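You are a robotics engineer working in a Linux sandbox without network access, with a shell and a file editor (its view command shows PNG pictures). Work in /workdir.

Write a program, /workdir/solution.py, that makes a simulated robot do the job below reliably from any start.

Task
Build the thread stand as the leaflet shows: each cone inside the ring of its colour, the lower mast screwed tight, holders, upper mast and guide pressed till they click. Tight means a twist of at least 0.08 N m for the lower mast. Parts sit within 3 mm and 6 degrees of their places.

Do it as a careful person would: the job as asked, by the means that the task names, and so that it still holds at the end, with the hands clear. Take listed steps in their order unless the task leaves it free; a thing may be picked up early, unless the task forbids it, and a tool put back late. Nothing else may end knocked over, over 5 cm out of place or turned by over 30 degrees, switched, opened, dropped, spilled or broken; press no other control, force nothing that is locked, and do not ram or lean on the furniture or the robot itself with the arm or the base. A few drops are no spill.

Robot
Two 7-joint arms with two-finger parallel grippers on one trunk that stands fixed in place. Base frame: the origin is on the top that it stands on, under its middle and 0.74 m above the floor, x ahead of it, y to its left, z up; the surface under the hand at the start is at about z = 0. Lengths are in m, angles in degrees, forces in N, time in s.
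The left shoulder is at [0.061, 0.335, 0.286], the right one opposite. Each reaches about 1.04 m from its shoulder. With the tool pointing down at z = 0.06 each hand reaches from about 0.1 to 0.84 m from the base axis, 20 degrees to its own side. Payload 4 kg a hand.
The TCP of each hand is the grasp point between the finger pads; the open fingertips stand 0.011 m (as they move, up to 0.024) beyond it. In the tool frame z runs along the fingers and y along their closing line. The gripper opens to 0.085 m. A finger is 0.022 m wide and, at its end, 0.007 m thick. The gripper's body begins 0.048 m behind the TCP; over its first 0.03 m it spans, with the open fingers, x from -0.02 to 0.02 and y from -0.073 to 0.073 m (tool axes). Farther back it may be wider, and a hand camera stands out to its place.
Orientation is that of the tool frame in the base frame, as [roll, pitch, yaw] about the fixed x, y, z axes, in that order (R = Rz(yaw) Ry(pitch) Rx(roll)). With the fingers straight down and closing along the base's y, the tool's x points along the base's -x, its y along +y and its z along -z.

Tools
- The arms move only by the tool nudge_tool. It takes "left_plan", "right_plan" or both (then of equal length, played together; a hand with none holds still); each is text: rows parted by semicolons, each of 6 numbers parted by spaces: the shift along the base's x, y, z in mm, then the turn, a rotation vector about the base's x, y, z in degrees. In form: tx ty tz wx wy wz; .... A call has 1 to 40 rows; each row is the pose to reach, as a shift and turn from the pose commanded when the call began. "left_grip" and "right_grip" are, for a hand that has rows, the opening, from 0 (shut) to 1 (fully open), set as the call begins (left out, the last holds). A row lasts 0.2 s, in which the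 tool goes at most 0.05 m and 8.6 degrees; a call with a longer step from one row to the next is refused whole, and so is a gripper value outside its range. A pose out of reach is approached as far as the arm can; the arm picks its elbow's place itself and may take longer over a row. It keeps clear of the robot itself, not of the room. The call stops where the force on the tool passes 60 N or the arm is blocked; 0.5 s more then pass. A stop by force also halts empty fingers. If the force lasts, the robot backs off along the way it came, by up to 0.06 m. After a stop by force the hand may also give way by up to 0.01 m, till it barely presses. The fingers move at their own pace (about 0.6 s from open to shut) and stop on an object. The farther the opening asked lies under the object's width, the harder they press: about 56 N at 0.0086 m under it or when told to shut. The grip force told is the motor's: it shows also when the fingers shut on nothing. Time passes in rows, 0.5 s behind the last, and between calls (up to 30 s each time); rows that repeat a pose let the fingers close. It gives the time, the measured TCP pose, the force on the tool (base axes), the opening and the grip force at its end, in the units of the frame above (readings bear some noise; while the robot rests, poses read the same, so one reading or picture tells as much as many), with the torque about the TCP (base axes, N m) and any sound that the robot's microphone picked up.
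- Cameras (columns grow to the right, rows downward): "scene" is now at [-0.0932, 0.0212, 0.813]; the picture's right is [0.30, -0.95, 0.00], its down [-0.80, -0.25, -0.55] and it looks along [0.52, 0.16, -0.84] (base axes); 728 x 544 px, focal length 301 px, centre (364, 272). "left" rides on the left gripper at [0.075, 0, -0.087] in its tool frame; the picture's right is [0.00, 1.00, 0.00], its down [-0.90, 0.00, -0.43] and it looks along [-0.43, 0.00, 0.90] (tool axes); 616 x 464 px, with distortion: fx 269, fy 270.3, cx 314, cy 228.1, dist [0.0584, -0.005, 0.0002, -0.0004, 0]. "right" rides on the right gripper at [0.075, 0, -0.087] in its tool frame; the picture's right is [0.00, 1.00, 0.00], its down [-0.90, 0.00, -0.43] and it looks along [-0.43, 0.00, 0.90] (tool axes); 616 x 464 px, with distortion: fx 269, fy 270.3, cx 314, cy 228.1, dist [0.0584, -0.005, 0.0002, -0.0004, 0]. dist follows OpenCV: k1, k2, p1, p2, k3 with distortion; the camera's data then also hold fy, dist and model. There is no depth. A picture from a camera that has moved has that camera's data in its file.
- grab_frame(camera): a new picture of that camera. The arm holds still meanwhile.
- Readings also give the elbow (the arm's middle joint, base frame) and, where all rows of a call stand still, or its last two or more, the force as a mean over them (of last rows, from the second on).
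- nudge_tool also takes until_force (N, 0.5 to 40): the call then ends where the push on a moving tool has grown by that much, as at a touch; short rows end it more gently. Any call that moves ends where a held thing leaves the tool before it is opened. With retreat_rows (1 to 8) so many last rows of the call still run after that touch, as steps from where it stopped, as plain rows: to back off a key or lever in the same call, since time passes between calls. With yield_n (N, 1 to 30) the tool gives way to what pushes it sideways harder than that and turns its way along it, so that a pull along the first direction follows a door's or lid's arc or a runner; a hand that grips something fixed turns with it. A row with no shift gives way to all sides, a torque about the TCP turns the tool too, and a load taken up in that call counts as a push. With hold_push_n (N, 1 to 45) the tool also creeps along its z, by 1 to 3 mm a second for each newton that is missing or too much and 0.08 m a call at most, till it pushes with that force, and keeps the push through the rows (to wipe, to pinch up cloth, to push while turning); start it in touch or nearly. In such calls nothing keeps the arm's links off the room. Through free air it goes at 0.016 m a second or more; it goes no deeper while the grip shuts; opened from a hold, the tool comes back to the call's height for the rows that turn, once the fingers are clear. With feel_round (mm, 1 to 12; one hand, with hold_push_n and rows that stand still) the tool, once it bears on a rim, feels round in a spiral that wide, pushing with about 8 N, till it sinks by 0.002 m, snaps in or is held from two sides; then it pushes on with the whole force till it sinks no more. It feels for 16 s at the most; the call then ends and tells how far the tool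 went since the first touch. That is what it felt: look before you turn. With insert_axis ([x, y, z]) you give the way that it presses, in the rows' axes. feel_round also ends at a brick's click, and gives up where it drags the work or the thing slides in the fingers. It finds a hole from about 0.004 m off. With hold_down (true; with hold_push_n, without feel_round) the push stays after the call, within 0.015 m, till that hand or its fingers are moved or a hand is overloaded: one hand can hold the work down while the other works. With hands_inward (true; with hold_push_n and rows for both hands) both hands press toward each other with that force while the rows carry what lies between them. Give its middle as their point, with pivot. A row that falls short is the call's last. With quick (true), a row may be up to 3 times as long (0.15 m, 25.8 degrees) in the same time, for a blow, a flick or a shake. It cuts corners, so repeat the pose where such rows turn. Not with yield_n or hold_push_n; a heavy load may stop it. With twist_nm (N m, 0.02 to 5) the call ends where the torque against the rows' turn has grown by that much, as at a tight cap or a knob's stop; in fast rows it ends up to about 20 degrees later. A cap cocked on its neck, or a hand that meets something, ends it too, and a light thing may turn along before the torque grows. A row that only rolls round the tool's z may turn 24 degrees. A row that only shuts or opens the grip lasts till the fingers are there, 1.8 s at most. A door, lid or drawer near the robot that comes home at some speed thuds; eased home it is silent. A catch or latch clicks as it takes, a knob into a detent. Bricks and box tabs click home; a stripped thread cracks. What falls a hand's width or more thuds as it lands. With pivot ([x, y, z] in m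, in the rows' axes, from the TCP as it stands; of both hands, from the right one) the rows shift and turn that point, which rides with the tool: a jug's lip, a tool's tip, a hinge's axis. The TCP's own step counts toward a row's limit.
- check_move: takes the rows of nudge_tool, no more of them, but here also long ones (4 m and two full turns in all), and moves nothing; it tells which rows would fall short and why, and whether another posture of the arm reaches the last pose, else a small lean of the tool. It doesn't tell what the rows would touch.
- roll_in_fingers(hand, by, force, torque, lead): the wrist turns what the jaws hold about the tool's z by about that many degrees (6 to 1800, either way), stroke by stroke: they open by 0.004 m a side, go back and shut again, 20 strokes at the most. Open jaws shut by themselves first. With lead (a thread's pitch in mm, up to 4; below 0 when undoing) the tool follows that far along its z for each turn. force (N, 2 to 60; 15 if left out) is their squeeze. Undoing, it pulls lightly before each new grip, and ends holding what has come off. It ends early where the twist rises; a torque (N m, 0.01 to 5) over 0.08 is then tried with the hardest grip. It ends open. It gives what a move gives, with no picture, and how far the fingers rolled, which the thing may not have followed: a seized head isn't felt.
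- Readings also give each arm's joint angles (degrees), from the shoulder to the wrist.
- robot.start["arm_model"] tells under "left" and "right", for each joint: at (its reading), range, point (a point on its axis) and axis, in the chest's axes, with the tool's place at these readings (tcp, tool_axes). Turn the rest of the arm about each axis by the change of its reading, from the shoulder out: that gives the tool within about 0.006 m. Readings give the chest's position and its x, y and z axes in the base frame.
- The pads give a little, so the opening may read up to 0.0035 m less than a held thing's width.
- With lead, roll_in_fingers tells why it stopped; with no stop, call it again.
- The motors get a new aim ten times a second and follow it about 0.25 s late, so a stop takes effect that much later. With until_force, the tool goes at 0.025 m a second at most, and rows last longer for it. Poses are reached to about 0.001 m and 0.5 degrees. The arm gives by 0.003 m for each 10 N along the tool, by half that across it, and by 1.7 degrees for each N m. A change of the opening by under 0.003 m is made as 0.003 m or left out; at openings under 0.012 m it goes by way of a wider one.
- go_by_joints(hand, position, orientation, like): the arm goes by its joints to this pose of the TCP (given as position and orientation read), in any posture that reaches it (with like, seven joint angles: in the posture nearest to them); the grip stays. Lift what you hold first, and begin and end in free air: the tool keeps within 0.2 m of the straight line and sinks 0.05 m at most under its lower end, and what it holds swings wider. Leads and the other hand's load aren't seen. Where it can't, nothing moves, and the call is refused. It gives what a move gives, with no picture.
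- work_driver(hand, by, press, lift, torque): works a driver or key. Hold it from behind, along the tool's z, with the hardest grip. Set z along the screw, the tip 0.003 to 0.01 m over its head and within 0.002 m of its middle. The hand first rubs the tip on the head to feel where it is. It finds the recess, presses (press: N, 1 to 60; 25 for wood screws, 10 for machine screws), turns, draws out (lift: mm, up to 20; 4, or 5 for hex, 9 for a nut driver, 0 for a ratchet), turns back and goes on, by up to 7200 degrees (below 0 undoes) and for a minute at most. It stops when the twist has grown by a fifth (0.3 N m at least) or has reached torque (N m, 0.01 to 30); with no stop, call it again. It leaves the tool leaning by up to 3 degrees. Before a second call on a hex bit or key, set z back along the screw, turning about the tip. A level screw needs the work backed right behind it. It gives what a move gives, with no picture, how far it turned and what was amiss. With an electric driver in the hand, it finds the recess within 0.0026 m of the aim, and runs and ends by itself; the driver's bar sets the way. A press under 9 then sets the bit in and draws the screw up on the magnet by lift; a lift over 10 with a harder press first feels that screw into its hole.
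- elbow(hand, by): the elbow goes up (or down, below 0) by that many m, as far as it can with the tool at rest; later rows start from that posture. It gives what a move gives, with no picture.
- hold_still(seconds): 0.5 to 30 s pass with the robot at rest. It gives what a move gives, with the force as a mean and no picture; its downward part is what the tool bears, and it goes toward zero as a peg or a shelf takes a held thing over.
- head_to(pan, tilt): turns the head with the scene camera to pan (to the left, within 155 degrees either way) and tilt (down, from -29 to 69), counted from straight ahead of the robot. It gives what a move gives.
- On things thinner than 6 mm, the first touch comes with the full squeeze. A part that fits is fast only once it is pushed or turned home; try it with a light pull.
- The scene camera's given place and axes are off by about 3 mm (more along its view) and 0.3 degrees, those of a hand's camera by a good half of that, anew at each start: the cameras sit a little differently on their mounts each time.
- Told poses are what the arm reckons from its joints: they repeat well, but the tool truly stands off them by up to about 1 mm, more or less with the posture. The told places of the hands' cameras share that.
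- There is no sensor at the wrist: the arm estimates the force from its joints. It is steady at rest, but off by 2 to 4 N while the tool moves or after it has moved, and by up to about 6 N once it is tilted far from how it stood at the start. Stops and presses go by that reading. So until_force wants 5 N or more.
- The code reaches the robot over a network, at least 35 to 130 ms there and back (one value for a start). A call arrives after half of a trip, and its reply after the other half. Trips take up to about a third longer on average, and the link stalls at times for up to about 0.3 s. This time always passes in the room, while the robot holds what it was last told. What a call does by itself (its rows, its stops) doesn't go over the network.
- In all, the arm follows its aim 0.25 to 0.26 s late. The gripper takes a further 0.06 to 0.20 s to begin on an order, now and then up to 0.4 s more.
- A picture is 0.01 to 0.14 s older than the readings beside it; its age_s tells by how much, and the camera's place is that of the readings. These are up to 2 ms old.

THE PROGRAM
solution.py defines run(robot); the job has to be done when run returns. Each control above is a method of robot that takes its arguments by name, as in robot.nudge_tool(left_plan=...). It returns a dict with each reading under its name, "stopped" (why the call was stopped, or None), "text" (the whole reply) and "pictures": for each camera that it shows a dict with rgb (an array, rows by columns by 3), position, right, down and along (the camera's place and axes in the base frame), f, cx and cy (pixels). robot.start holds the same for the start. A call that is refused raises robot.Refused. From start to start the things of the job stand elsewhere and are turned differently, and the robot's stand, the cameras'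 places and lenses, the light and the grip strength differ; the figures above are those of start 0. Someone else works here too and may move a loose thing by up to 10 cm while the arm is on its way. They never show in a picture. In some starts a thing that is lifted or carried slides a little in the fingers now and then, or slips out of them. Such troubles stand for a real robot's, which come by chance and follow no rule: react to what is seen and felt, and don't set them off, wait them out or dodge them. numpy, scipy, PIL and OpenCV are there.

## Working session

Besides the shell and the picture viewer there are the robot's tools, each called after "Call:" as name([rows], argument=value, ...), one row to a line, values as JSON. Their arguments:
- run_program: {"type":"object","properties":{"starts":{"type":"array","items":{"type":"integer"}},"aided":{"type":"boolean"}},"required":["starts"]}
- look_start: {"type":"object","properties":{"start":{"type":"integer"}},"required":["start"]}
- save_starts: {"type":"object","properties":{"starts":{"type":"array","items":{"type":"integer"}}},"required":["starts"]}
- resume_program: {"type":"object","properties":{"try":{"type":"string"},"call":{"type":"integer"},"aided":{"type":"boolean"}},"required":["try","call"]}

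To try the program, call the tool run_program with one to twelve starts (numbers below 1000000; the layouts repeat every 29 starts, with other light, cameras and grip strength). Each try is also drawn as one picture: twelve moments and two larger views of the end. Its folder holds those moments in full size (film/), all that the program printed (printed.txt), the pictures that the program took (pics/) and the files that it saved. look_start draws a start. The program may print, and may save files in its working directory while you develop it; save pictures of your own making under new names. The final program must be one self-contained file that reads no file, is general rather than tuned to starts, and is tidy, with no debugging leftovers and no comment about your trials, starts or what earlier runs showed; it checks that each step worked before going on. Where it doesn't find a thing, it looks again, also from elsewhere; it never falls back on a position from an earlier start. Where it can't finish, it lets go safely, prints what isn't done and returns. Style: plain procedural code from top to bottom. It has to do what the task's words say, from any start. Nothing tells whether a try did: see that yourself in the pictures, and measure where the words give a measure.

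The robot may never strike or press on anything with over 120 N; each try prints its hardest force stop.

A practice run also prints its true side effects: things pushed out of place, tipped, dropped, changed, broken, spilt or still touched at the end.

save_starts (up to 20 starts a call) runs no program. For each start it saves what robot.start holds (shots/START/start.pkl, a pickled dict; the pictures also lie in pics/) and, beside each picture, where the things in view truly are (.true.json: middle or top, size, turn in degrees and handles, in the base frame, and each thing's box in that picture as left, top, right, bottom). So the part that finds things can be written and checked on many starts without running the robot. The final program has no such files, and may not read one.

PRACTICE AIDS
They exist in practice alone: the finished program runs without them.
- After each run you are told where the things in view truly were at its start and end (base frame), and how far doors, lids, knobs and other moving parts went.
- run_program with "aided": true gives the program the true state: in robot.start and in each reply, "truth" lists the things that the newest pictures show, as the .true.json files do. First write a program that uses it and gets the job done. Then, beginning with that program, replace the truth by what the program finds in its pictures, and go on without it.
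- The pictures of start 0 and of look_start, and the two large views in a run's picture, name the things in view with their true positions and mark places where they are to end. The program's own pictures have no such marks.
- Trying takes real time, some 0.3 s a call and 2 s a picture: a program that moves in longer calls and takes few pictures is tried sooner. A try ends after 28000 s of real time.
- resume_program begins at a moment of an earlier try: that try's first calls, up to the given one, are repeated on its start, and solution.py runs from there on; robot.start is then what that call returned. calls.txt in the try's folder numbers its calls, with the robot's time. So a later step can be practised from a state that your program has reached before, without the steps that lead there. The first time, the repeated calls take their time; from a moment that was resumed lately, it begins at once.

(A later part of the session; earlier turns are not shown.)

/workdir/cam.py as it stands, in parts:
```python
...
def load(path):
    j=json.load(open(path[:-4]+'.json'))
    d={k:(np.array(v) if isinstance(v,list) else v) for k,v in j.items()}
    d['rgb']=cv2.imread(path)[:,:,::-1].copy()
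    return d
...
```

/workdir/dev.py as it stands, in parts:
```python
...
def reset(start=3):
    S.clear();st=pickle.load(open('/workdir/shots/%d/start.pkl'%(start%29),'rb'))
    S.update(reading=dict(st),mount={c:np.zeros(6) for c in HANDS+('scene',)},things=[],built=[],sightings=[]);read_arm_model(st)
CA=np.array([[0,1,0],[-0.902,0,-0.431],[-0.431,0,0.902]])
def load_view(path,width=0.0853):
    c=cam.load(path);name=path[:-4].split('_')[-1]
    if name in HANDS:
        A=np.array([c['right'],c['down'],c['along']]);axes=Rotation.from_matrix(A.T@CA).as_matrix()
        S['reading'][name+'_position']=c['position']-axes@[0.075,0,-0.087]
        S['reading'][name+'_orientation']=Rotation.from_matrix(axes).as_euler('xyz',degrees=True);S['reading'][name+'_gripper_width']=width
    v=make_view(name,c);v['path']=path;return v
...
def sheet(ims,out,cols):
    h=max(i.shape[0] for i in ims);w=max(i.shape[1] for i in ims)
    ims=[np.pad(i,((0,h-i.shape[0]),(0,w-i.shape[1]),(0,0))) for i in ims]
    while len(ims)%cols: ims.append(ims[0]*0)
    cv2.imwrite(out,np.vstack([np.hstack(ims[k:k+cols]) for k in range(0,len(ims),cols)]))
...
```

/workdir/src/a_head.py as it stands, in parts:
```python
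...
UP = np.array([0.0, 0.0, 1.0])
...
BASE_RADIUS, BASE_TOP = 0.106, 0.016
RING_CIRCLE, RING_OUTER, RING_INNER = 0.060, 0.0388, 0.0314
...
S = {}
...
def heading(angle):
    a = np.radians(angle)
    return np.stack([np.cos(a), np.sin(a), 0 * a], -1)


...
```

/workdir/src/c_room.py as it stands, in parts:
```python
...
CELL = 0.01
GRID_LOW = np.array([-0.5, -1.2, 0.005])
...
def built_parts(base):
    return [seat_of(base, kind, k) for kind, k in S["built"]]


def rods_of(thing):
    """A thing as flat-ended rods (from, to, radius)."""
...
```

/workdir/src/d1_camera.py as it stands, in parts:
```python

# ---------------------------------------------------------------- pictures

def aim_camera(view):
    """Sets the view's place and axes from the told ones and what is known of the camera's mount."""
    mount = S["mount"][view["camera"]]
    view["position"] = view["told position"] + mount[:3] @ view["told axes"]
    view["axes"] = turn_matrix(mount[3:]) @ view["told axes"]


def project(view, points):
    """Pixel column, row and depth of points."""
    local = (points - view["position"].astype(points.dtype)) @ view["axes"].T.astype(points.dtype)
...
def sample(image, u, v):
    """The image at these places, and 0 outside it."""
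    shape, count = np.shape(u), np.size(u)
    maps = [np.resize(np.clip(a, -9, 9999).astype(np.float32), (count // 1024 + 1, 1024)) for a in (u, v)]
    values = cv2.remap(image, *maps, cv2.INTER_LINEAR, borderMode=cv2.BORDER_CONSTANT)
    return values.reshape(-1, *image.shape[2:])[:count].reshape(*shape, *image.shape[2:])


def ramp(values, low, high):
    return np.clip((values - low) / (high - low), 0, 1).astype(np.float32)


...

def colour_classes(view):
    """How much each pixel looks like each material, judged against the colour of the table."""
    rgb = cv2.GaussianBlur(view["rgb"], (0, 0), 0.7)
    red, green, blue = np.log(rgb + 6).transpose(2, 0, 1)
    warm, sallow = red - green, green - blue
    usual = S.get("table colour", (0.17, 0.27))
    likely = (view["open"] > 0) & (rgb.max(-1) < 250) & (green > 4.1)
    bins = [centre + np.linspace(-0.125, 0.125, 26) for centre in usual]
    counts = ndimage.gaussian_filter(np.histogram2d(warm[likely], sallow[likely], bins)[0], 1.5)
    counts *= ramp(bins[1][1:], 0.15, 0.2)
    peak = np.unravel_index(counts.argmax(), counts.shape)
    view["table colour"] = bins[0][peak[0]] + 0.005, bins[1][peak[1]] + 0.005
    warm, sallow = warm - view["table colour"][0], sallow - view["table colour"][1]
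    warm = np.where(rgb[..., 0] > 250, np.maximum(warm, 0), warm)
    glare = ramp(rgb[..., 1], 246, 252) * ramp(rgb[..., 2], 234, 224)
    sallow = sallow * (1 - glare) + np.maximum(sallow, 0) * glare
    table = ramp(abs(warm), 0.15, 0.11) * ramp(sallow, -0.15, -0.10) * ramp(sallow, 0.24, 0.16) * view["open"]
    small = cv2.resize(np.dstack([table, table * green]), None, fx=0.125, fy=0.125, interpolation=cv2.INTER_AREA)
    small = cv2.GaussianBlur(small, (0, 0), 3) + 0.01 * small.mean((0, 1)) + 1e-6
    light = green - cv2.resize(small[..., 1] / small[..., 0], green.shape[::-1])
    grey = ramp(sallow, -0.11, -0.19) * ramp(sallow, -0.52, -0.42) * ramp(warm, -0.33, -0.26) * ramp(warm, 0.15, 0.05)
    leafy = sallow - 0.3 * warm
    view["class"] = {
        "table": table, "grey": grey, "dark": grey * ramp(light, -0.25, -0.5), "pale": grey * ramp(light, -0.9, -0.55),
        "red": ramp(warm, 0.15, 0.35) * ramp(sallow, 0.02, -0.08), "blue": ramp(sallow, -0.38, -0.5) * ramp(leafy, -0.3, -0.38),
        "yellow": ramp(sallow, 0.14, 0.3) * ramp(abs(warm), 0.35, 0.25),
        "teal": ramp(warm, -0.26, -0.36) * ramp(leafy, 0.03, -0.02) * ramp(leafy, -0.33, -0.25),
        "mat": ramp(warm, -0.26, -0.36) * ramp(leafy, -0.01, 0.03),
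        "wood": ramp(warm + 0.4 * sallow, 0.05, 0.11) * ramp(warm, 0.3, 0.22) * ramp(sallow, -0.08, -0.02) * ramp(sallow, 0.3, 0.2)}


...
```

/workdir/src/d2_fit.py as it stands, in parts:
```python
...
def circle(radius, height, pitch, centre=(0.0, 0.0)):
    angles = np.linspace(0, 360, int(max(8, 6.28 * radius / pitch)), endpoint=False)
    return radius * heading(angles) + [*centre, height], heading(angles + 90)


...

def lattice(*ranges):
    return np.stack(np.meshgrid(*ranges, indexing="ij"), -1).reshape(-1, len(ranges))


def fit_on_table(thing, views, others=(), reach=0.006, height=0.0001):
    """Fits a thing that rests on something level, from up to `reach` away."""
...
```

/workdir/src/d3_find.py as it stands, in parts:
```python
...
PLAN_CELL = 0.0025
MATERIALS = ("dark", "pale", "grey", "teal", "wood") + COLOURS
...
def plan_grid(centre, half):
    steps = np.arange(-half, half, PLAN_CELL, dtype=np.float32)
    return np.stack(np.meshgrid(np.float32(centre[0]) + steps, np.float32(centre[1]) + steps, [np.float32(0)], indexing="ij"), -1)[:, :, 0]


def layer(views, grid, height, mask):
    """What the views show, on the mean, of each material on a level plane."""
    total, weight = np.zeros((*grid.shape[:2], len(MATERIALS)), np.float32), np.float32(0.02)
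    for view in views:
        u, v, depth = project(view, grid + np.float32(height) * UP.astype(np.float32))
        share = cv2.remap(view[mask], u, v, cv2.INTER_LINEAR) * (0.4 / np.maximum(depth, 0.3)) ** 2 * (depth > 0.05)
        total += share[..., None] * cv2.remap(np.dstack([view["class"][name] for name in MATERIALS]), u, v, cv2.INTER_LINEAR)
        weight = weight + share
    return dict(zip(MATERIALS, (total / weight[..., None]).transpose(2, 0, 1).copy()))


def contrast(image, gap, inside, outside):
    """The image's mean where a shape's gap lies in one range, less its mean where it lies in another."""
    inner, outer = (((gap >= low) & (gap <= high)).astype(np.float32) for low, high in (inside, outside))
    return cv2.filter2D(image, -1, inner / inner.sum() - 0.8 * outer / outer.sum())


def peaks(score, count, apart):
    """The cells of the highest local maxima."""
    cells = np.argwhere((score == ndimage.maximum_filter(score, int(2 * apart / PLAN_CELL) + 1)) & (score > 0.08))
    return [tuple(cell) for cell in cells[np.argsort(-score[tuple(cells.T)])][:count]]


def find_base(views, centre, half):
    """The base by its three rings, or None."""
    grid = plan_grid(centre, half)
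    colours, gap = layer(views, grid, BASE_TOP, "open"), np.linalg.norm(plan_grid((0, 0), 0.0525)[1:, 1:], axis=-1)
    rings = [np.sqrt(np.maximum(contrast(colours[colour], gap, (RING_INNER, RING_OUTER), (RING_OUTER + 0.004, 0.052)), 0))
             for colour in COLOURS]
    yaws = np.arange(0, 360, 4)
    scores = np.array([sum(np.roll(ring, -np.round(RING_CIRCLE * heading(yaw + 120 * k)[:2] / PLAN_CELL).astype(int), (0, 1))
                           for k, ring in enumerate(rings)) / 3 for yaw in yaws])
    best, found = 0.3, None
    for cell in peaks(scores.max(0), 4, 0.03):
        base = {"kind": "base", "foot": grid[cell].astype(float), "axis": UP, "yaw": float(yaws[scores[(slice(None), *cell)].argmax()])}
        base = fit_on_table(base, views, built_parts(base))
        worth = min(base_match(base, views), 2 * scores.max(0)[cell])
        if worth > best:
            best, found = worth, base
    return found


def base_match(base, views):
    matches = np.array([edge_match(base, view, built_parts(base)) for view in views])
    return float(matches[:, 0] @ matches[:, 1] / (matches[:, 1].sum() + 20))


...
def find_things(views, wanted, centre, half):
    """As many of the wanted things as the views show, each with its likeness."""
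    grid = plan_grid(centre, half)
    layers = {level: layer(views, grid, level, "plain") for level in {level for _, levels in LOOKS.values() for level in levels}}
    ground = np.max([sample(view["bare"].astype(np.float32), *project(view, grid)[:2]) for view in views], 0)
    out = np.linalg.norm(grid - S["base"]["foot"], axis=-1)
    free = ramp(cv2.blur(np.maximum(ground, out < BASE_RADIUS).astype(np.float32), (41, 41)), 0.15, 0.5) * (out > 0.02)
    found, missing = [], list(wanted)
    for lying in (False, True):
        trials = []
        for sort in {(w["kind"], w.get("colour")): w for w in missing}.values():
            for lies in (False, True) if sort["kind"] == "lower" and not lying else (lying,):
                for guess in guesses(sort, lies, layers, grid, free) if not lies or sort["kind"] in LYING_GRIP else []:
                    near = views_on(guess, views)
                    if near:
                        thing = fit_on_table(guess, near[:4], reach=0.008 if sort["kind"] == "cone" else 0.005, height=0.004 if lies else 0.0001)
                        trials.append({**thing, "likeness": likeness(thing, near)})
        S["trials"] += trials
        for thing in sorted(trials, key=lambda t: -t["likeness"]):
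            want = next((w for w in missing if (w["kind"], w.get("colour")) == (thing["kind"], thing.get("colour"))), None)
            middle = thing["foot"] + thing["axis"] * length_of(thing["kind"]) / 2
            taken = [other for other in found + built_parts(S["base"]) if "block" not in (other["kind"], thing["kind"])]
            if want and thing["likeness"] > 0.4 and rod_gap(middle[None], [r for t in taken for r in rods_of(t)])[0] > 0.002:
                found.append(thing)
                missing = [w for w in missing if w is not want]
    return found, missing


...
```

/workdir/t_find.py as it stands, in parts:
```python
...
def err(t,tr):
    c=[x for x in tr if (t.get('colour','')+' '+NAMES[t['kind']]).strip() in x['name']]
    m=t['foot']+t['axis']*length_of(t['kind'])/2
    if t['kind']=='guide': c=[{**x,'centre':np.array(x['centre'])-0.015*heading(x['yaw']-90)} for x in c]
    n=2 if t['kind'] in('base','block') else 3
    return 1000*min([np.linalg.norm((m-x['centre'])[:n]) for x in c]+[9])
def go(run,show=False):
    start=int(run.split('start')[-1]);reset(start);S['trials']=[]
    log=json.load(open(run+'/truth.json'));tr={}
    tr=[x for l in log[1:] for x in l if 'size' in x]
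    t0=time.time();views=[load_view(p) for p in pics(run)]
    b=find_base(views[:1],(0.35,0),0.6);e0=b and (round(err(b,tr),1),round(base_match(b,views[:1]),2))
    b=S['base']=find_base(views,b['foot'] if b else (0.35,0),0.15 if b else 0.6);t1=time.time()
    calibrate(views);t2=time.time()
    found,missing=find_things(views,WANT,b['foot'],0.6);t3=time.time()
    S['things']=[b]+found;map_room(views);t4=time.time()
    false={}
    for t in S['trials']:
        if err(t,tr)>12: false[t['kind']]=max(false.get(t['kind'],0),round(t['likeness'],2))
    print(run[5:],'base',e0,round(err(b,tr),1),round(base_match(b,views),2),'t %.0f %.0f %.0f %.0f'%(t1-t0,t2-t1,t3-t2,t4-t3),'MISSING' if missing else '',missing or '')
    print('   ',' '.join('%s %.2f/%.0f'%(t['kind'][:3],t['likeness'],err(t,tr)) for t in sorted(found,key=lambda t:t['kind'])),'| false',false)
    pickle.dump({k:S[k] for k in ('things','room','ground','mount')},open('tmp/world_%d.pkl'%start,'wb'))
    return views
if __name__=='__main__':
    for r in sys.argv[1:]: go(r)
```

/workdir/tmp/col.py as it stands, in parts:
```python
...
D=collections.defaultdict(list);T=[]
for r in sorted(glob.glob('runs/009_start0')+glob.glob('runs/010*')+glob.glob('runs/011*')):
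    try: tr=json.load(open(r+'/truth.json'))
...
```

View /workdir/tmp/m.jpg

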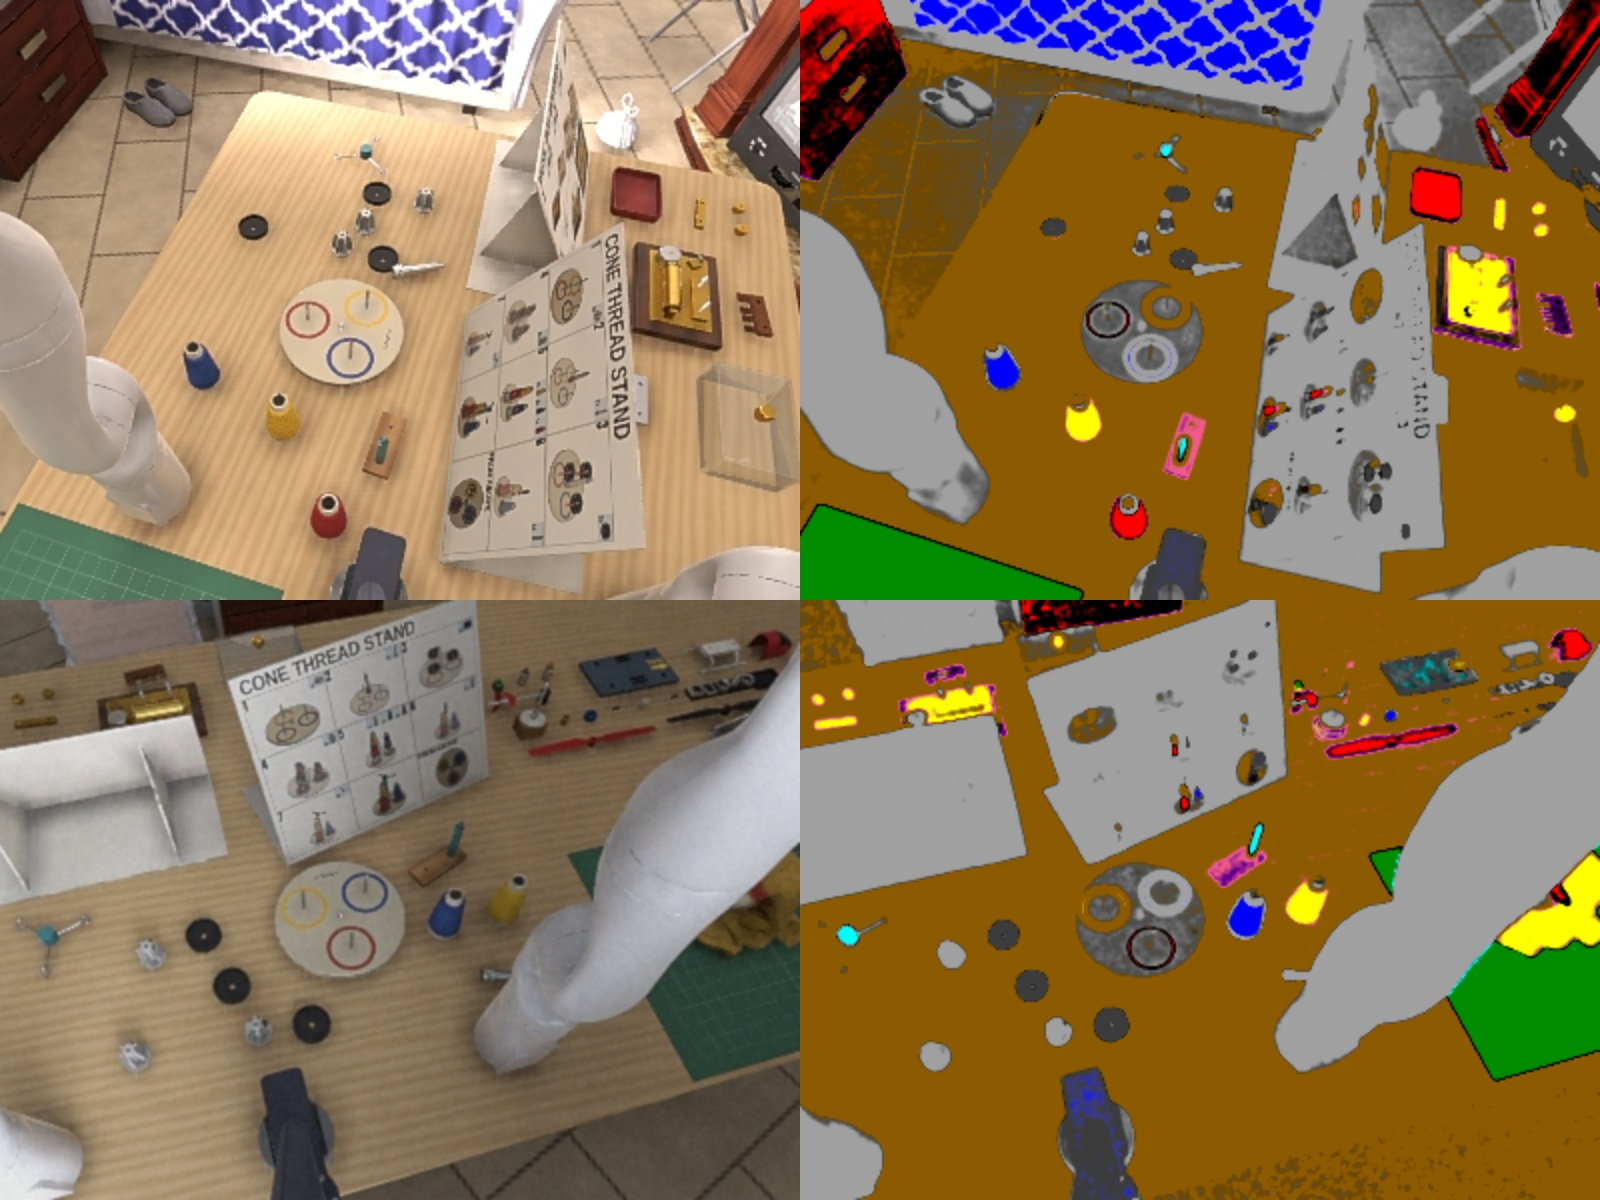

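```bash
cd /workdir && python3 - <<'EOF'
p='src/d1_camera.py';s=open(p).read()
a=s.index("def colour_classes");b=s.index("    warm = np.where(rgb")
s=s[:a]+'''def table_colour(view, rgb, warm, sallow):
    """The commonest wood-like colour in the work area; the camera's last one if the view shows too little of it."""
    plan = lattice(np.arange(0.0, 0.7, 0.004), np.arange(-0.7, 0.7, 0.004), [0.0])
    if "base" in S:
        out = np.linalg.norm(plan - S["base"]["foot"], axis=1)
        plan = plan[(out > BASE_RADIUS + 0.02) & (out < 0.45)]
    warm, sallow, light, shown = sample(np.dstack([warm, sallow, rgb.max(-1), view["open"]]), *project(view, plan)[:2]).T
    likely = (shown > 0.99) & (light > 60) & (light < 250)
    bins = np.arange(0.03, 0.35, 0.01), np.arange(0.16, 0.48, 0.01)
    counts = ndimage.gaussian_filter(np.histogram2d(warm[likely], sallow[likely], bins)[0], 1.5)
    if counts.sum() > 300:
        peak = np.unravel_index(counts.argmax(), counts.shape)
        S["table colour"][view["camera"]] = bins[0][peak[0]] + 0.005, bins[1][peak[1]] + 0.005
    return S["table colour"].get(view["camera"], WOOD_COLOUR)


def colour_classes(view):
    """How much each pixel looks like each material, judged against the colour of the table."""
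    rgb = cv2.GaussianBlur(view["rgb"], (0, 0), 0.7)
    red, green, blue = np.log(rgb + 6).transpose(2, 0, 1)
    usual = np.float32(table_colour(view, rgb, red - green, green - blue))
    warm, sallow = red - green - usual[0], green - blue - usual[1]
'''+s[b:]
s=s.replace('''        "table": table, ''','''        "warm": np.clip(warm, -0.5, 0.5), "sallow": np.clip(sallow, -0.7, 0.5),
        "table": table, ''')
s=s.replace('''- pictures

''','''- pictures

# Colours are taken as log(red / green), called warm, and log(green / blue), called sallow.
WOOD_COLOUR = (0.17, 0.27)


def lattice(*ranges):
    return np.stack(np.meshgrid(*ranges, indexing="ij"), -1).reshape(-1, len(ranges))


''',1)
open(p,'w').write(s)
p='src/d2_fit.py';s=open(p).read()
s=s.replace('''def lattice(*ranges):
    return np.stack(np.meshgrid(*ranges, indexing="ij"), -1).reshape(-1, len(ranges))


''','')
open(p,'w').write(s)
p='src/d3_find.py';s=open(p).read()
s=s.replace("def layer(views, grid, height, mask):","def layer(views, grid, height, names, mask):").replace("len(MATERIALS)), np.float32)","len(names)), np.float32)").replace("for name in MATERIALS]","for name in names]").replace("dict(zip(MATERIALS,","dict(zip(names,").replace('layer(views, grid, level, "plain")','layer(views, grid, level, MATERIALS, "plain")')
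s=s.replace('''def contrast(image, gap, inside, outside):''','''def contrast(image, gap, inside, outside, share=0.8):''').replace("- 0.8 * outer","- share * outer")
a=s.index("    colours, gap = layer(");b=s.index("def base_match")
s=s[:a]+'''    colours, gap = layer(views, grid, BASE_TOP, ("warm", "sallow"), "open"), np.linalg.norm(plan_grid((0, 0), 0.0525)[1:, 1:], axis=-1)
    rings = [ramp(contrast(image, gap, (RING_INNER, RING_OUTER), (RING_OUTER + 0.003, 0.047), 1.0), 0, 0.3) ** (1 / 3)
             for image in (colours["warm"], -colours["sallow"], colours["sallow"])]
    yaws = np.arange(0, 360, 4)
    scores = np.array([np.prod([np.roll(ring, -np.round(RING_CIRCLE * heading(yaw + 120 * k)[:2] / PLAN_CELL).astype(int), (0, 1))
                                for k, ring in enumerate(rings)], 0) for yaw in yaws])
    best, found = 0.45, None
    for cell in peaks(scores.max(0), 5, 0.03):
        base = {"kind": "base", "foot": grid[cell].astype(float), "axis": UP, "yaw": float(yaws[scores[(slice(None), *cell)].argmax()])}
        base = fit_on_table(base, views, built_parts(base))
        worth = min(base_match(base, views), 2 * scores.max(0)[cell])
        if worth > best:
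            best, found = worth, base
    return found


'''+s[b:]
open(p,'w').write(s)
p='dev.py';s=open(p).read()
s=s.replace("sightings=[])","sightings=[]);S['table colour']={}")
open(p,'w').write(s)
EOF
cat > tmp/t.py <<'EOF'
exec(open('t_find.py').read().replace("__name__=='__main__'","0"))
for s in range(29):
    reset(s);v=load_view('shots/%d/pics/000_scene.png'%s);tr=[x for x in json.load(open('shots/%d/pics/000_scene.true.json'%s)).values() if isinstance(x,list)][0]
    b=find_base([v],(0.35,0),0.6);print(s,np.round(S['table colour']['scene'],2),b and (round(err(b,tr)),round(base_match(b,[v]),2)),end='; ')
out=[]
for run in ('runs/011_start16','runs/010_start24','runs/011_start22','runs/009_start0'):
    views=go(run);occ=S['room']<0;h=(occ*np.arange(1,33)).max(-1)
    im=cv2.applyColorMap((h*9).astype(np.uint8),cv2.COLORMAP_JET);im[h==0]=255;im[(h==0)&(S['ground']<0)]=200
    im=cv2.resize(im,None,fx=5,fy=5,interpolation=0)
    for t in S['things']:
        for a,b,r in rods_of(t):
            for p in (a,b): cv2.circle(im,tuple(np.round(((p-GRID_LOW)/CELL+.5)[1::-1]*5).astype(int)),int(r*500),(0,0,0),1)
    for x in json.load(open(run+'/truth.json'))[0]:
        if 'leaflet' in x['name']:
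            c=[np.array(x['centre'])+i*.21*heading(x['yaw'])+j*.0965*heading(x['yaw']+90) for i,j in((1,1),(1,-1),(-1,-1),(-1,1))]
            cv2.polylines(im,[np.round(((np.array(c)-GRID_LOW)/CELL+.5)[:,1::-1]*5).astype(np.int32)],True,(255,0,255),1)
    out.append(im[150:750,150:1050][::-1,::-1])
sheet(out,'tmp/m.jpg',2)
EOF
python3 tmp/t.py | sed 's/np.float64//g'
```

```text
0 [0.18 0.27] (1, 0.8); 1 [0.16 0.25] (2, 0.83); 2 [0.18 0.25] (2, 0.82); 3 [0.19 0.31] (6, 0.85); 4 [0.16 0.26] (3, 0.78); 5 [0.16 0.29] (6, 0.79); 6 [0.21 0.36] (10, 0.86); 7 [0.16 0.29] (3, 0.83); 8 [0.26 0.38] (11, 0.82); 9 [0.18 0.32] (7, 0.84); 10 [0.19 0.33] (6, 0.84); 11 [0.15 0.29] (2, 0.8); 12 [0.18 0.29] (6, 0.81); 13 [0.21 0.31] (8, 0.82); 14 [0.19 0.33] (3, 0.82); 15 [0.2  0.32] (3, 0.82); 16 [0.14 0.28] (5, 0.8); 17 [0.16 0.28] (3, 0.85); 18 [0.16 0.3 ] (5, 0.83); 19 [0.17 0.26] (8, 0.85); 20 [0.13 0.2 ] (5, 0.8); 21 [0.22 0.32] (6, 0.77); 22 [0.19 0.29] (7, 0.83); 23 [0.16 0.29] (7, 0.84); 24 [0.21 0.35] (7, 0.67); 25 [0.16 0.3 ] (9, 0.78); 26 [0.1  0.24] (2, 0.81); 27 [0.14 0.26] (2, 0.85); 28 [0.22 0.31] (3, 0.83); 011_start16 base ((5.4), 0.8) 0.8 0.93 t 2 0 7 1 MISSING [{'kind': 'holder'}]
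    blo 0.72/2 con 0.72/1 con 0.66/0 con 0.60/1 cup 0.78/1 cup 0.75/1 cup 0.69/1 gui 0.63/2 hol 0.64/2 hol 0.54/3 low 0.52/3 upp 0.71/1 | false {'block': 0.11, 'lower': 0.26, 'upper': 0.59, 'guide': 0.09, 'cup': 0.16, 'holder': 0.2, 'cone': 0.06}
010_start24 base ((7.3), 0.65) 0.4 0.81 t 1 0 6 1  
    blo 0.65/1 con 0.72/1 con 0.72/0 con 0.68/1 cup 0.73/1 cup 0.73/1 cup 0.70/0 gui 0.44/1 hol 0.65/1 hol 0.62/1 hol 0.46/1 low 0.54/1 upp 0.43/2 | false {'block': 0.13, 'lower': 0.34, 'upper': 0.37, 'guide': 0.15, 'cup': 0.12, 'holder': 0.24, 'cone': 0.09}
011_start22 base ((7.5), 0.83) 1.4 0.93 t 1 0 7 1  
    blo 0.67/1 con 0.75/1 con 0.66/2 con 0.50/0 cup 0.78/2 cup 0.76/2 cup 0.75/1 gui 0.68/1 hol 0.62/2 hol 0.62/2 hol 0.52/2 low 0.53/3 upp 0.73/1 | false {'block': 0.19, 'lower': 0.34, 'upper': 0.54, 'guide': 0.11, 'cup': 0.19, 'holder': 0.15, 'cone': 0.09}
009_start0 base ((1.3), 0.8) 1.2 0.94 t 1 0 6 1  
    blo 0.69/2 con 0.75/0 con 0.75/3 con 0.66/2 cup 0.83/1 cup 0.77/1 cup 0.74/2 gui 0.64/2 hol 0.63/2 hol 0.62/1 hol 0.59/1 low 0.61/2 upp 0.73/2 | false {'block': 0.13, 'lower': 0.3, 'upper': 0.61, 'guide': 0.12, 'cup': 0.2, 'holder': 0.12, 'cone': 0.06}
```

View /workdir/tmp/m.jpg

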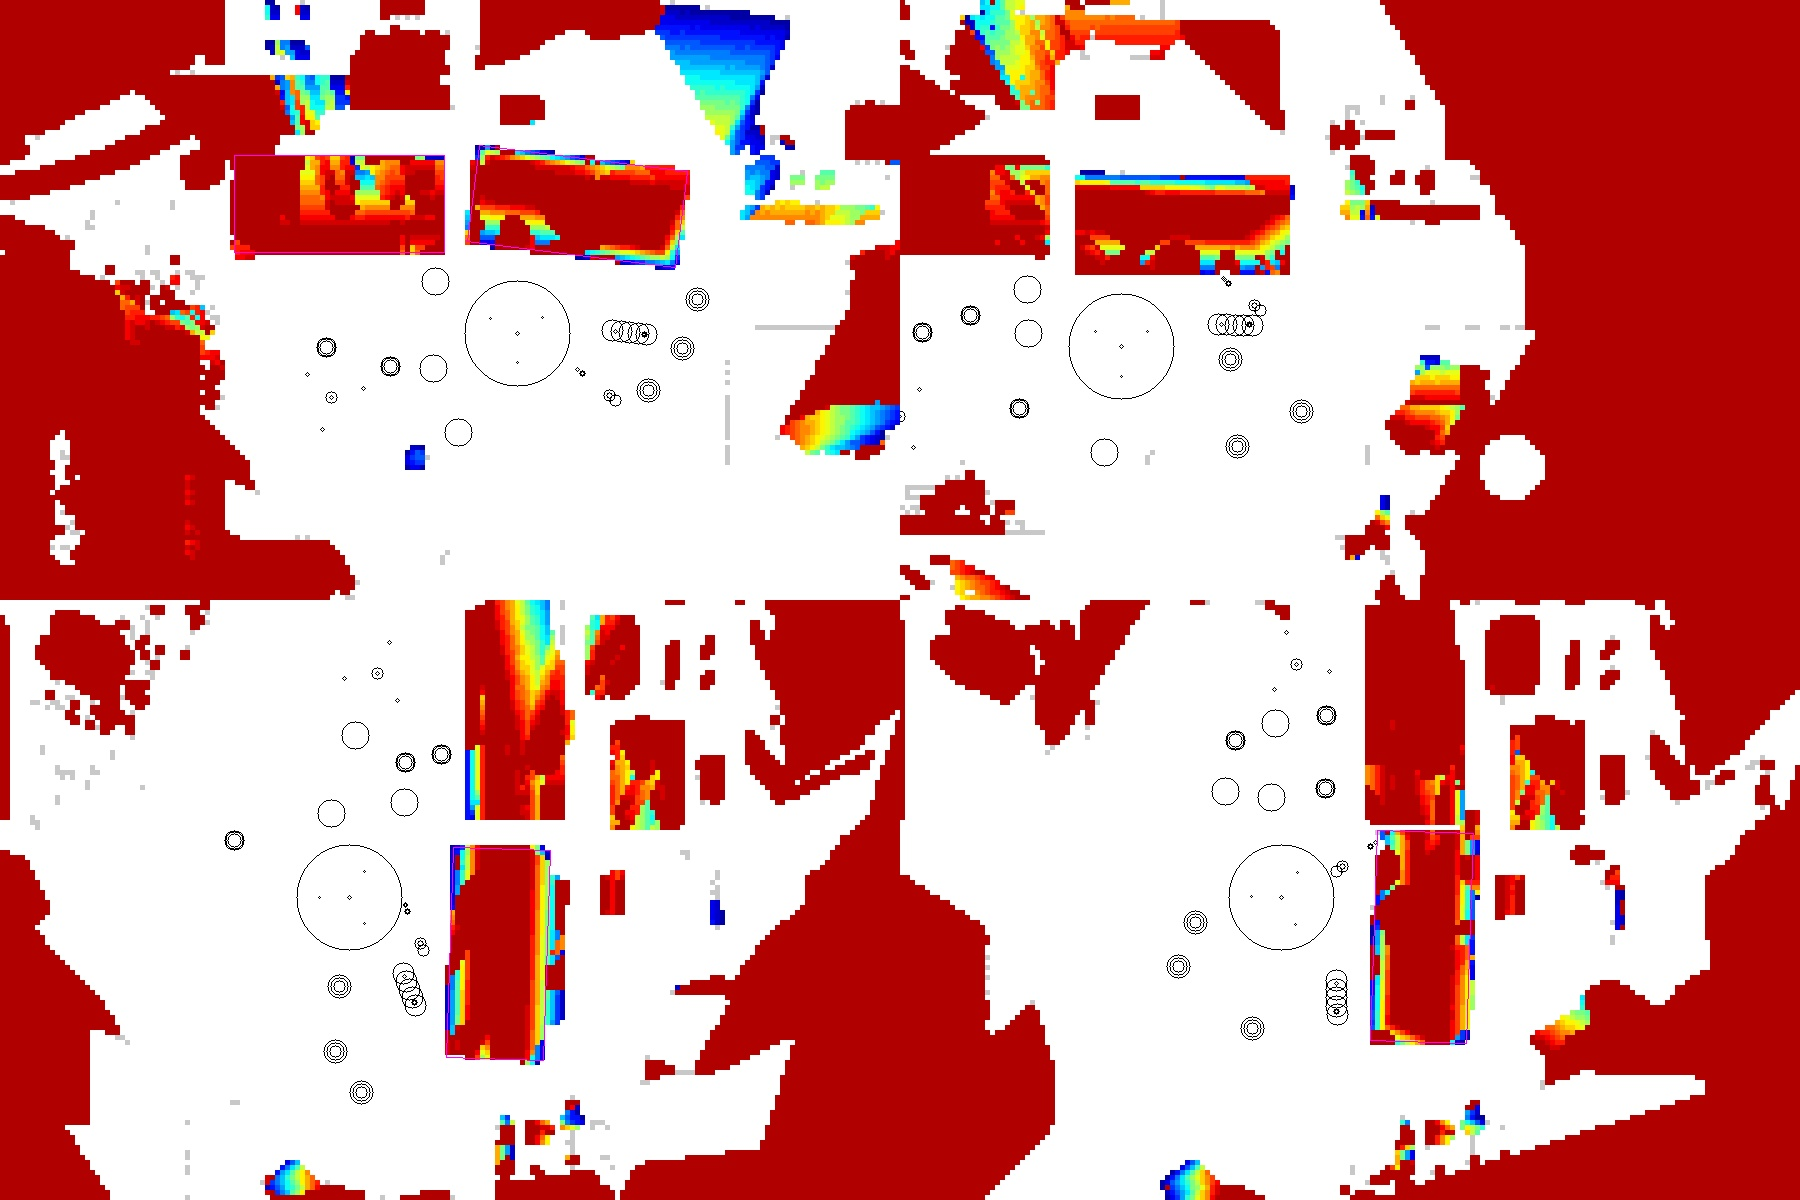

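```bash
cd /workdir && ls && wc -l src/* && cat src/a_head.py src/b_arm.py
```

```text
cam.py
dev.py
lib0.py
main0.py
meas.py
meas2.py
mont.py
pics
runs
shots
solution.py
src
start0
survey.py
t_find.py
tmp
   65 src/a_head.py
  171 src/b_arm.py
  256 src/c_room.py
  137 src/d1_camera.py
  192 src/d2_fit.py
  224 src/d3_find.py
   98 src/dev_mech.py
   15 src/dev_survey.py
   22 src/dev_truth.py
  213 src/e_grasp.py
   39 src/f_survey.py
 1432 total
"""Builds the three-cone thread stand: lower mast, cups, holders, cones, upper mast, guide."""
import cv2
import numpy as np
from scipy import ndimage
from scipy.optimize import least_squares
from scipy.spatial.transform import Rotation

HANDS = ("left", "right")
UP = np.array([0.0, 0.0, 1.0])
FULL_OPENING = 0.085

# The kit, in metres. A profile lists (radius, height) along a part's axis from its foot.
BASE_RADIUS, BASE_TOP = 0.106, 0.016
RING_CIRCLE, RING_OUTER, RING_INNER = 0.060, 0.0388, 0.0314
SPINDLE_TOP, STUD_TOP = 0.068, 0.028
ARM_HEIGHT = 0.005
COLOURS = ("red", "blue", "yellow")
PROFILE = {
    "cup": [(0.0287, 0.0), (0.0287, 0.012)],
    "holder": [(0.0205, 0.0), (0.0195, 0.003), (0.0157, 0.0345), (0.0115, 0.040)],
    "cone": [(0.0249, 0.0), (0.0259, 0.009), (0.0186, 0.0808), (0.0132, 0.0868), (0.0116, 0.0994)],
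    "lower": [(0.012, 0.0), (0.012, 0.0156), (0.0075, 0.0156), (0.0075, 0.0845), (0.004, 0.0845), (0.004, 0.0972), (0.0025, 0.0987)],
    "upper": [(0.0074, 0.0), (0.0074, 0.0742), (0.004, 0.0742), (0.004, 0.0842), (0.0027, 0.0858)],
    "guide": [(0.0125, 0.0), (0.0125, 0.0224)],
}
BORE = {"cup": [(0.0264, 0.012), (0.0264, 0.0034), (0.0033, 0.0034), (0.0033, 0.0)],
        "holder": [(0.0032, 0.040), (0.0032, 0.0)], "cone": [(0.0094, 0.0994), (0.0215, 0.0)]}
BLOCK_SIZE = np.array([0.100, 0.040, 0.012])
# The height of a fitted part's foot, and how far above that the part first meets what it goes onto.
SEAT = {"lower": (0.016, 0.012), "cup": (0.016, 0.051), "holder": (0.0195, 0.048), "cone": (0.020, 0.047),
        "upper": (0.101, 0.014), "guide": (0.176, 0.011)}

# What the program knows while it runs: readings, aims, things seen, the map of the room.
S = {}


class Trouble(Exception):
    """A step did not work."""


def unit(v):
    v = np.asarray(v, float)
    return v / (np.linalg.norm(v, axis=-1, keepdims=True) + 1e-12)


def wrap(angle, period=360.0):
    return (angle + period / 2) % period - period / 2


def heading(angle):
    a = np.radians(angle)
    return np.stack([np.cos(a), np.sin(a), 0 * a], -1)


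def bearing(v):
    return np.degrees(np.arctan2(v[..., 1], v[..., 0]))


def turn_matrix(vector):
    return Rotation.from_rotvec(vector, degrees=True).as_matrix()


def turn_vector(matrix):
    return Rotation.from_matrix(matrix).as_rotvec(degrees=True)


# ---------------------------------------------------------------- the arms
# A pose is (x, y, z, yaw, lean): the TCP, the bearing of the camera's side of the hand, and
# the lean about the closing line, which stays level (positive: the wrist goes to the camera's side).

def frame(q):
    q = np.asarray(q, float)
    yaw, lean = np.radians(q[..., 3]), np.radians(q[..., 4])
    cy, sy, cl, sl = np.cos(yaw), np.sin(yaw), np.cos(lean), np.sin(lean)
    return np.stack([np.stack([cy * cl, sy * cl, -sl], -1), np.stack([sy, -cy, 0 * cy], -1),
                     np.stack([-cy * sl, -sy * sl, -cl], -1)], -1)


def measured(hand):
    reading = S["reading"]
    axes = Rotation.from_euler("xyz", reading[hand + "_orientation"], degrees=True).as_matrix()
    return np.array(reading[hand + "_position"], float), axes


def pose_of(hand):
    p, axes = measured(hand)
    return np.array([*p, bearing(axes[:, 1]) + 90, np.degrees(np.arctan2(-axes[2, 0], -axes[2, 2]))])


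def opening(hand):
    return float(S["reading"][hand + "_gripper_width"])


def command(control, hand=None, **arguments):
    """Calls a control of the robot and keeps its readings; the hand's aim starts anew from them."""
    reply = getattr(S["robot"], control)(**arguments, **({"hand": hand} if hand else {}))
    S["reading"] = {**S["reading"], **reply}
    if hand:
        S["aim"][hand] = measured(hand)
    return reply


def rows_to(hand, path):
    """The poses of a path as rows of shift and turn from the hand's aim."""
    p, axes = S["aim"][hand]
    turns = turn_vector(frame(path) @ axes.T)
    for k in range(1, len(turns)):
        other = turns[k] - 360 * unit(turns[k])
        if np.linalg.norm(other - turns[k - 1]) < np.linalg.norm(turns[k] - turns[k - 1]):
            turns[k] = other
    return ";".join(" ".join("%.2f" % v for v in row) for row in np.hstack([1000 * (path[:, :3] - p), turns]))


def subdivide(points, step, turn):
    out = [np.asarray(points[0], float)[None]]
    for a, b in zip(points[:-1], points[1:]):
        d = np.asarray(b, float) - a
        n = int(max(1, np.ceil(np.linalg.norm(d[:3]) / step), np.ceil(np.linalg.norm(d[3:]) / turn)))
        out.append(a + np.linspace(0, 1, n + 1)[1:, None] * d)
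    return np.vstack(out)


def nudge(hand, path, width=None, **options):
    """One call of nudge_tool along these poses."""
    arguments = {hand + "_plan": rows_to(hand, np.asarray(path, float))}
    if width is not None:
        arguments[hand + "_grip"] = float(np.clip(width / FULL_OPENING, 0, 1))
    reply = command("nudge_tool", **arguments, **options)
    p, axes = measured(hand)
    want_p, want_axes = np.asarray(path[-1][:3], float), frame(path[-1])
    off = turn_vector(axes @ want_axes.T)
    if reply["stopped"] or "hold_push_n" in options:
        S["aim"][hand] = p, axes
    elif abs(S["reading"][hand + "_force"][2]) > 6:
        S["aim"][hand] = want_p, want_axes
    elif np.linalg.norm(p - want_p) > 0.003 or np.linalg.norm(off) > 2:
        S["aim"][hand] = p, axes
    else:
        S["aim"][hand] = want_p + 0.35 * (p - want_p), turn_matrix(0.35 * off) @ want_axes
    return reply


def follow(hand, points, width=None, step=0.04, **options):
    """Moves through the given poses; returns the last reply, which tells of a stop."""
    here = pose_of(hand)
    here[3] = points[0][3] + wrap(here[3] - points[0][3])
    path = subdivide([here] + list(points), step, 7.4)[1:]
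    for piece in np.array_split(path, int(np.ceil(len(path) / 38))):
        reply = nudge(hand, piece, width, **options)
        if reply["stopped"]:
            break
    return reply


def set_opening(hand, width):
    p, axes = S["aim"][hand]
    reply = command("nudge_tool", **{hand + "_plan": "0 0 0 0 0 0;0 0 0 0 0 0;0 0 0 0 0 0;0 0 0 0 0 0",
                                     hand + "_grip": float(np.clip(width / FULL_OPENING, 0, 1))})
    return reply


def raised(q, by):
    return np.asarray(q, float) + [0, 0, by, 0, 0]


def in_reach(hand, points):
    """Asks the robot whether it can go through these poses from where it is."""
    here = pose_of(hand)
    here[3] = points[0][3] + wrap(here[3] - points[0][3])
    path = subdivide([here] + list(points), 0.25, 30)[1:]
    try:
        return "short" not in S["robot"].check_move(**{hand + "_plan": rows_to(hand, path[:40])})["text"]
    except S["robot"].Refused:
        return False


def read_arm_model(start):
    S["arm"] = {}
    chest, axes = np.array(start["chest position"]), np.array(start["chest axes"]).T
    for hand in HANDS:
        model = start["arm_model"][hand]
        points = np.array(model["point"]) @ axes.T + chest
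        tcp = axes @ model["tcp"] + chest
        S["arm"][hand] = {"shoulder": np.array([points[0, 0], points[0, 1], points[1, 2]]),
                          "swing sign": np.sign(model["axis"][0][2]),
                          "roll sign": -np.sign(np.dot(model["axis"][6], model["tool_axes"][2])),
                          "links": [np.linalg.norm(a - b) for a, b in
                                    ((points[3], points[1]), (points[5], points[3]), (tcp, points[5]))]}


def posture(hand, q):
    """Elbow, wrist, roll angle and the least angle left to a joint's end, with the elbow at its highest."""
    arm, axes = S["arm"][hand], frame(q)
    upper, fore, tool = arm["links"]
    wrist = q[..., :3] - tool * axes[..., 2]
    span = wrist - arm["shoulder"]
    length = np.linalg.norm(span, axis=-1)
    fold = (length ** 2 - upper ** 2 - fore ** 2) / (2 * upper * fore)
    bend = np.degrees(np.arccos(np.clip(fold, -1, 1))) - 200 * np.maximum(fold - 1, 0)
    rise = np.arccos(np.clip((upper ** 2 + length ** 2 - fore ** 2) / (2 * upper * length), -1, 1))[..., None]
    across = unit(np.cross(UP, span))
    elbow = arm["shoulder"] + upper * (np.cos(rise) * unit(span) + np.sin(rise) * np.cross(unit(span), across))
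    forearm = unit(wrist - elbow)
    hinge = unit(np.cross(forearm, axes[..., 2]))
    pitch = np.degrees(np.arccos(np.clip((forearm * axes[..., 2]).sum(-1), -1, 1)))
    twist = np.degrees(np.arccos(np.clip((hinge * across).sum(-1), -1, 1)))
    roll = np.degrees(np.arctan2((hinge * axes[..., 0]).sum(-1), -(hinge * axes[..., 1]).sum(-1)))
    spare = np.minimum.reduce([4 * (143.5 - bend), bend - 14, 114 - pitch, 2 * (pitch - 9), 125 - twist,
                               165 - abs(bearing(span)), 200 * (np.hypot(span[..., 0], span[..., 1]) - 0.14)])
    return elbow, wrist, roll, spare


def fingertip(width):
    """How far the fingertips stand beyond the TCP at this opening."""
    return 0.024 - 0.051 * (1 - np.sqrt(1 - ((width / 2 - 0.0045) / 0.057) ** 2))


def hand_balls(width):
    """The hand as balls (x, y, z, radius, wanted gap) in the tool frame; the first 16 are the pads."""
    tip, half = fingertip(width), width / 2
    balls = [(x, side * (half + 0.005 + 0.0007 * k), tip - 0.0055 - 0.010 * k, 0.0057, 0.001)
             for side in (-1, 1) for x in (-0.0055, 0.0055) for k in range(4)]
    knee = np.array([0.052 + 0.14 * width, -0.062 - 0.22 * width])
    for side in (-1, 1):
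        for x in (-0.007, 0.007):
            balls.append((x, side * (half + 0.009), tip - 0.048, 0.012, 0.004))
            for t in (0.0, 0.5, 1.0):
                y, z = (1 - t) * np.array([half + 0.019, tip - 0.051]) + t * knee
                balls.append((x, side * y, z, 0.013, 0.004))
        balls += [(0, side * 0.02, -0.068, 0.022, 0.004), (0, side * 0.028, -0.09, 0.024, 0.006),
                  (0.052, side * 0.028, -0.155, 0.027, 0.008)]
    balls += [(0, 0, -0.068, 0.022, 0.004), (0, 0, -0.125, 0.044, 0.006), (-0.044, 0, -0.096, 0.019, 0.005),
              (-0.044, 0, -0.110, 0.019, 0.005), (0.081, 0, -0.097, 0.021, 0.005), (0.052, 0, -0.113, 0.012, 0.005)]
    balls += [(0, 0, -h, 0.04, 0.008) for h in (0.165, 0.2, 0.235)] + [(0, 0, -h, 0.05, 0.01) for h in (0.27, 0.31)]
    return np.array(balls)
```

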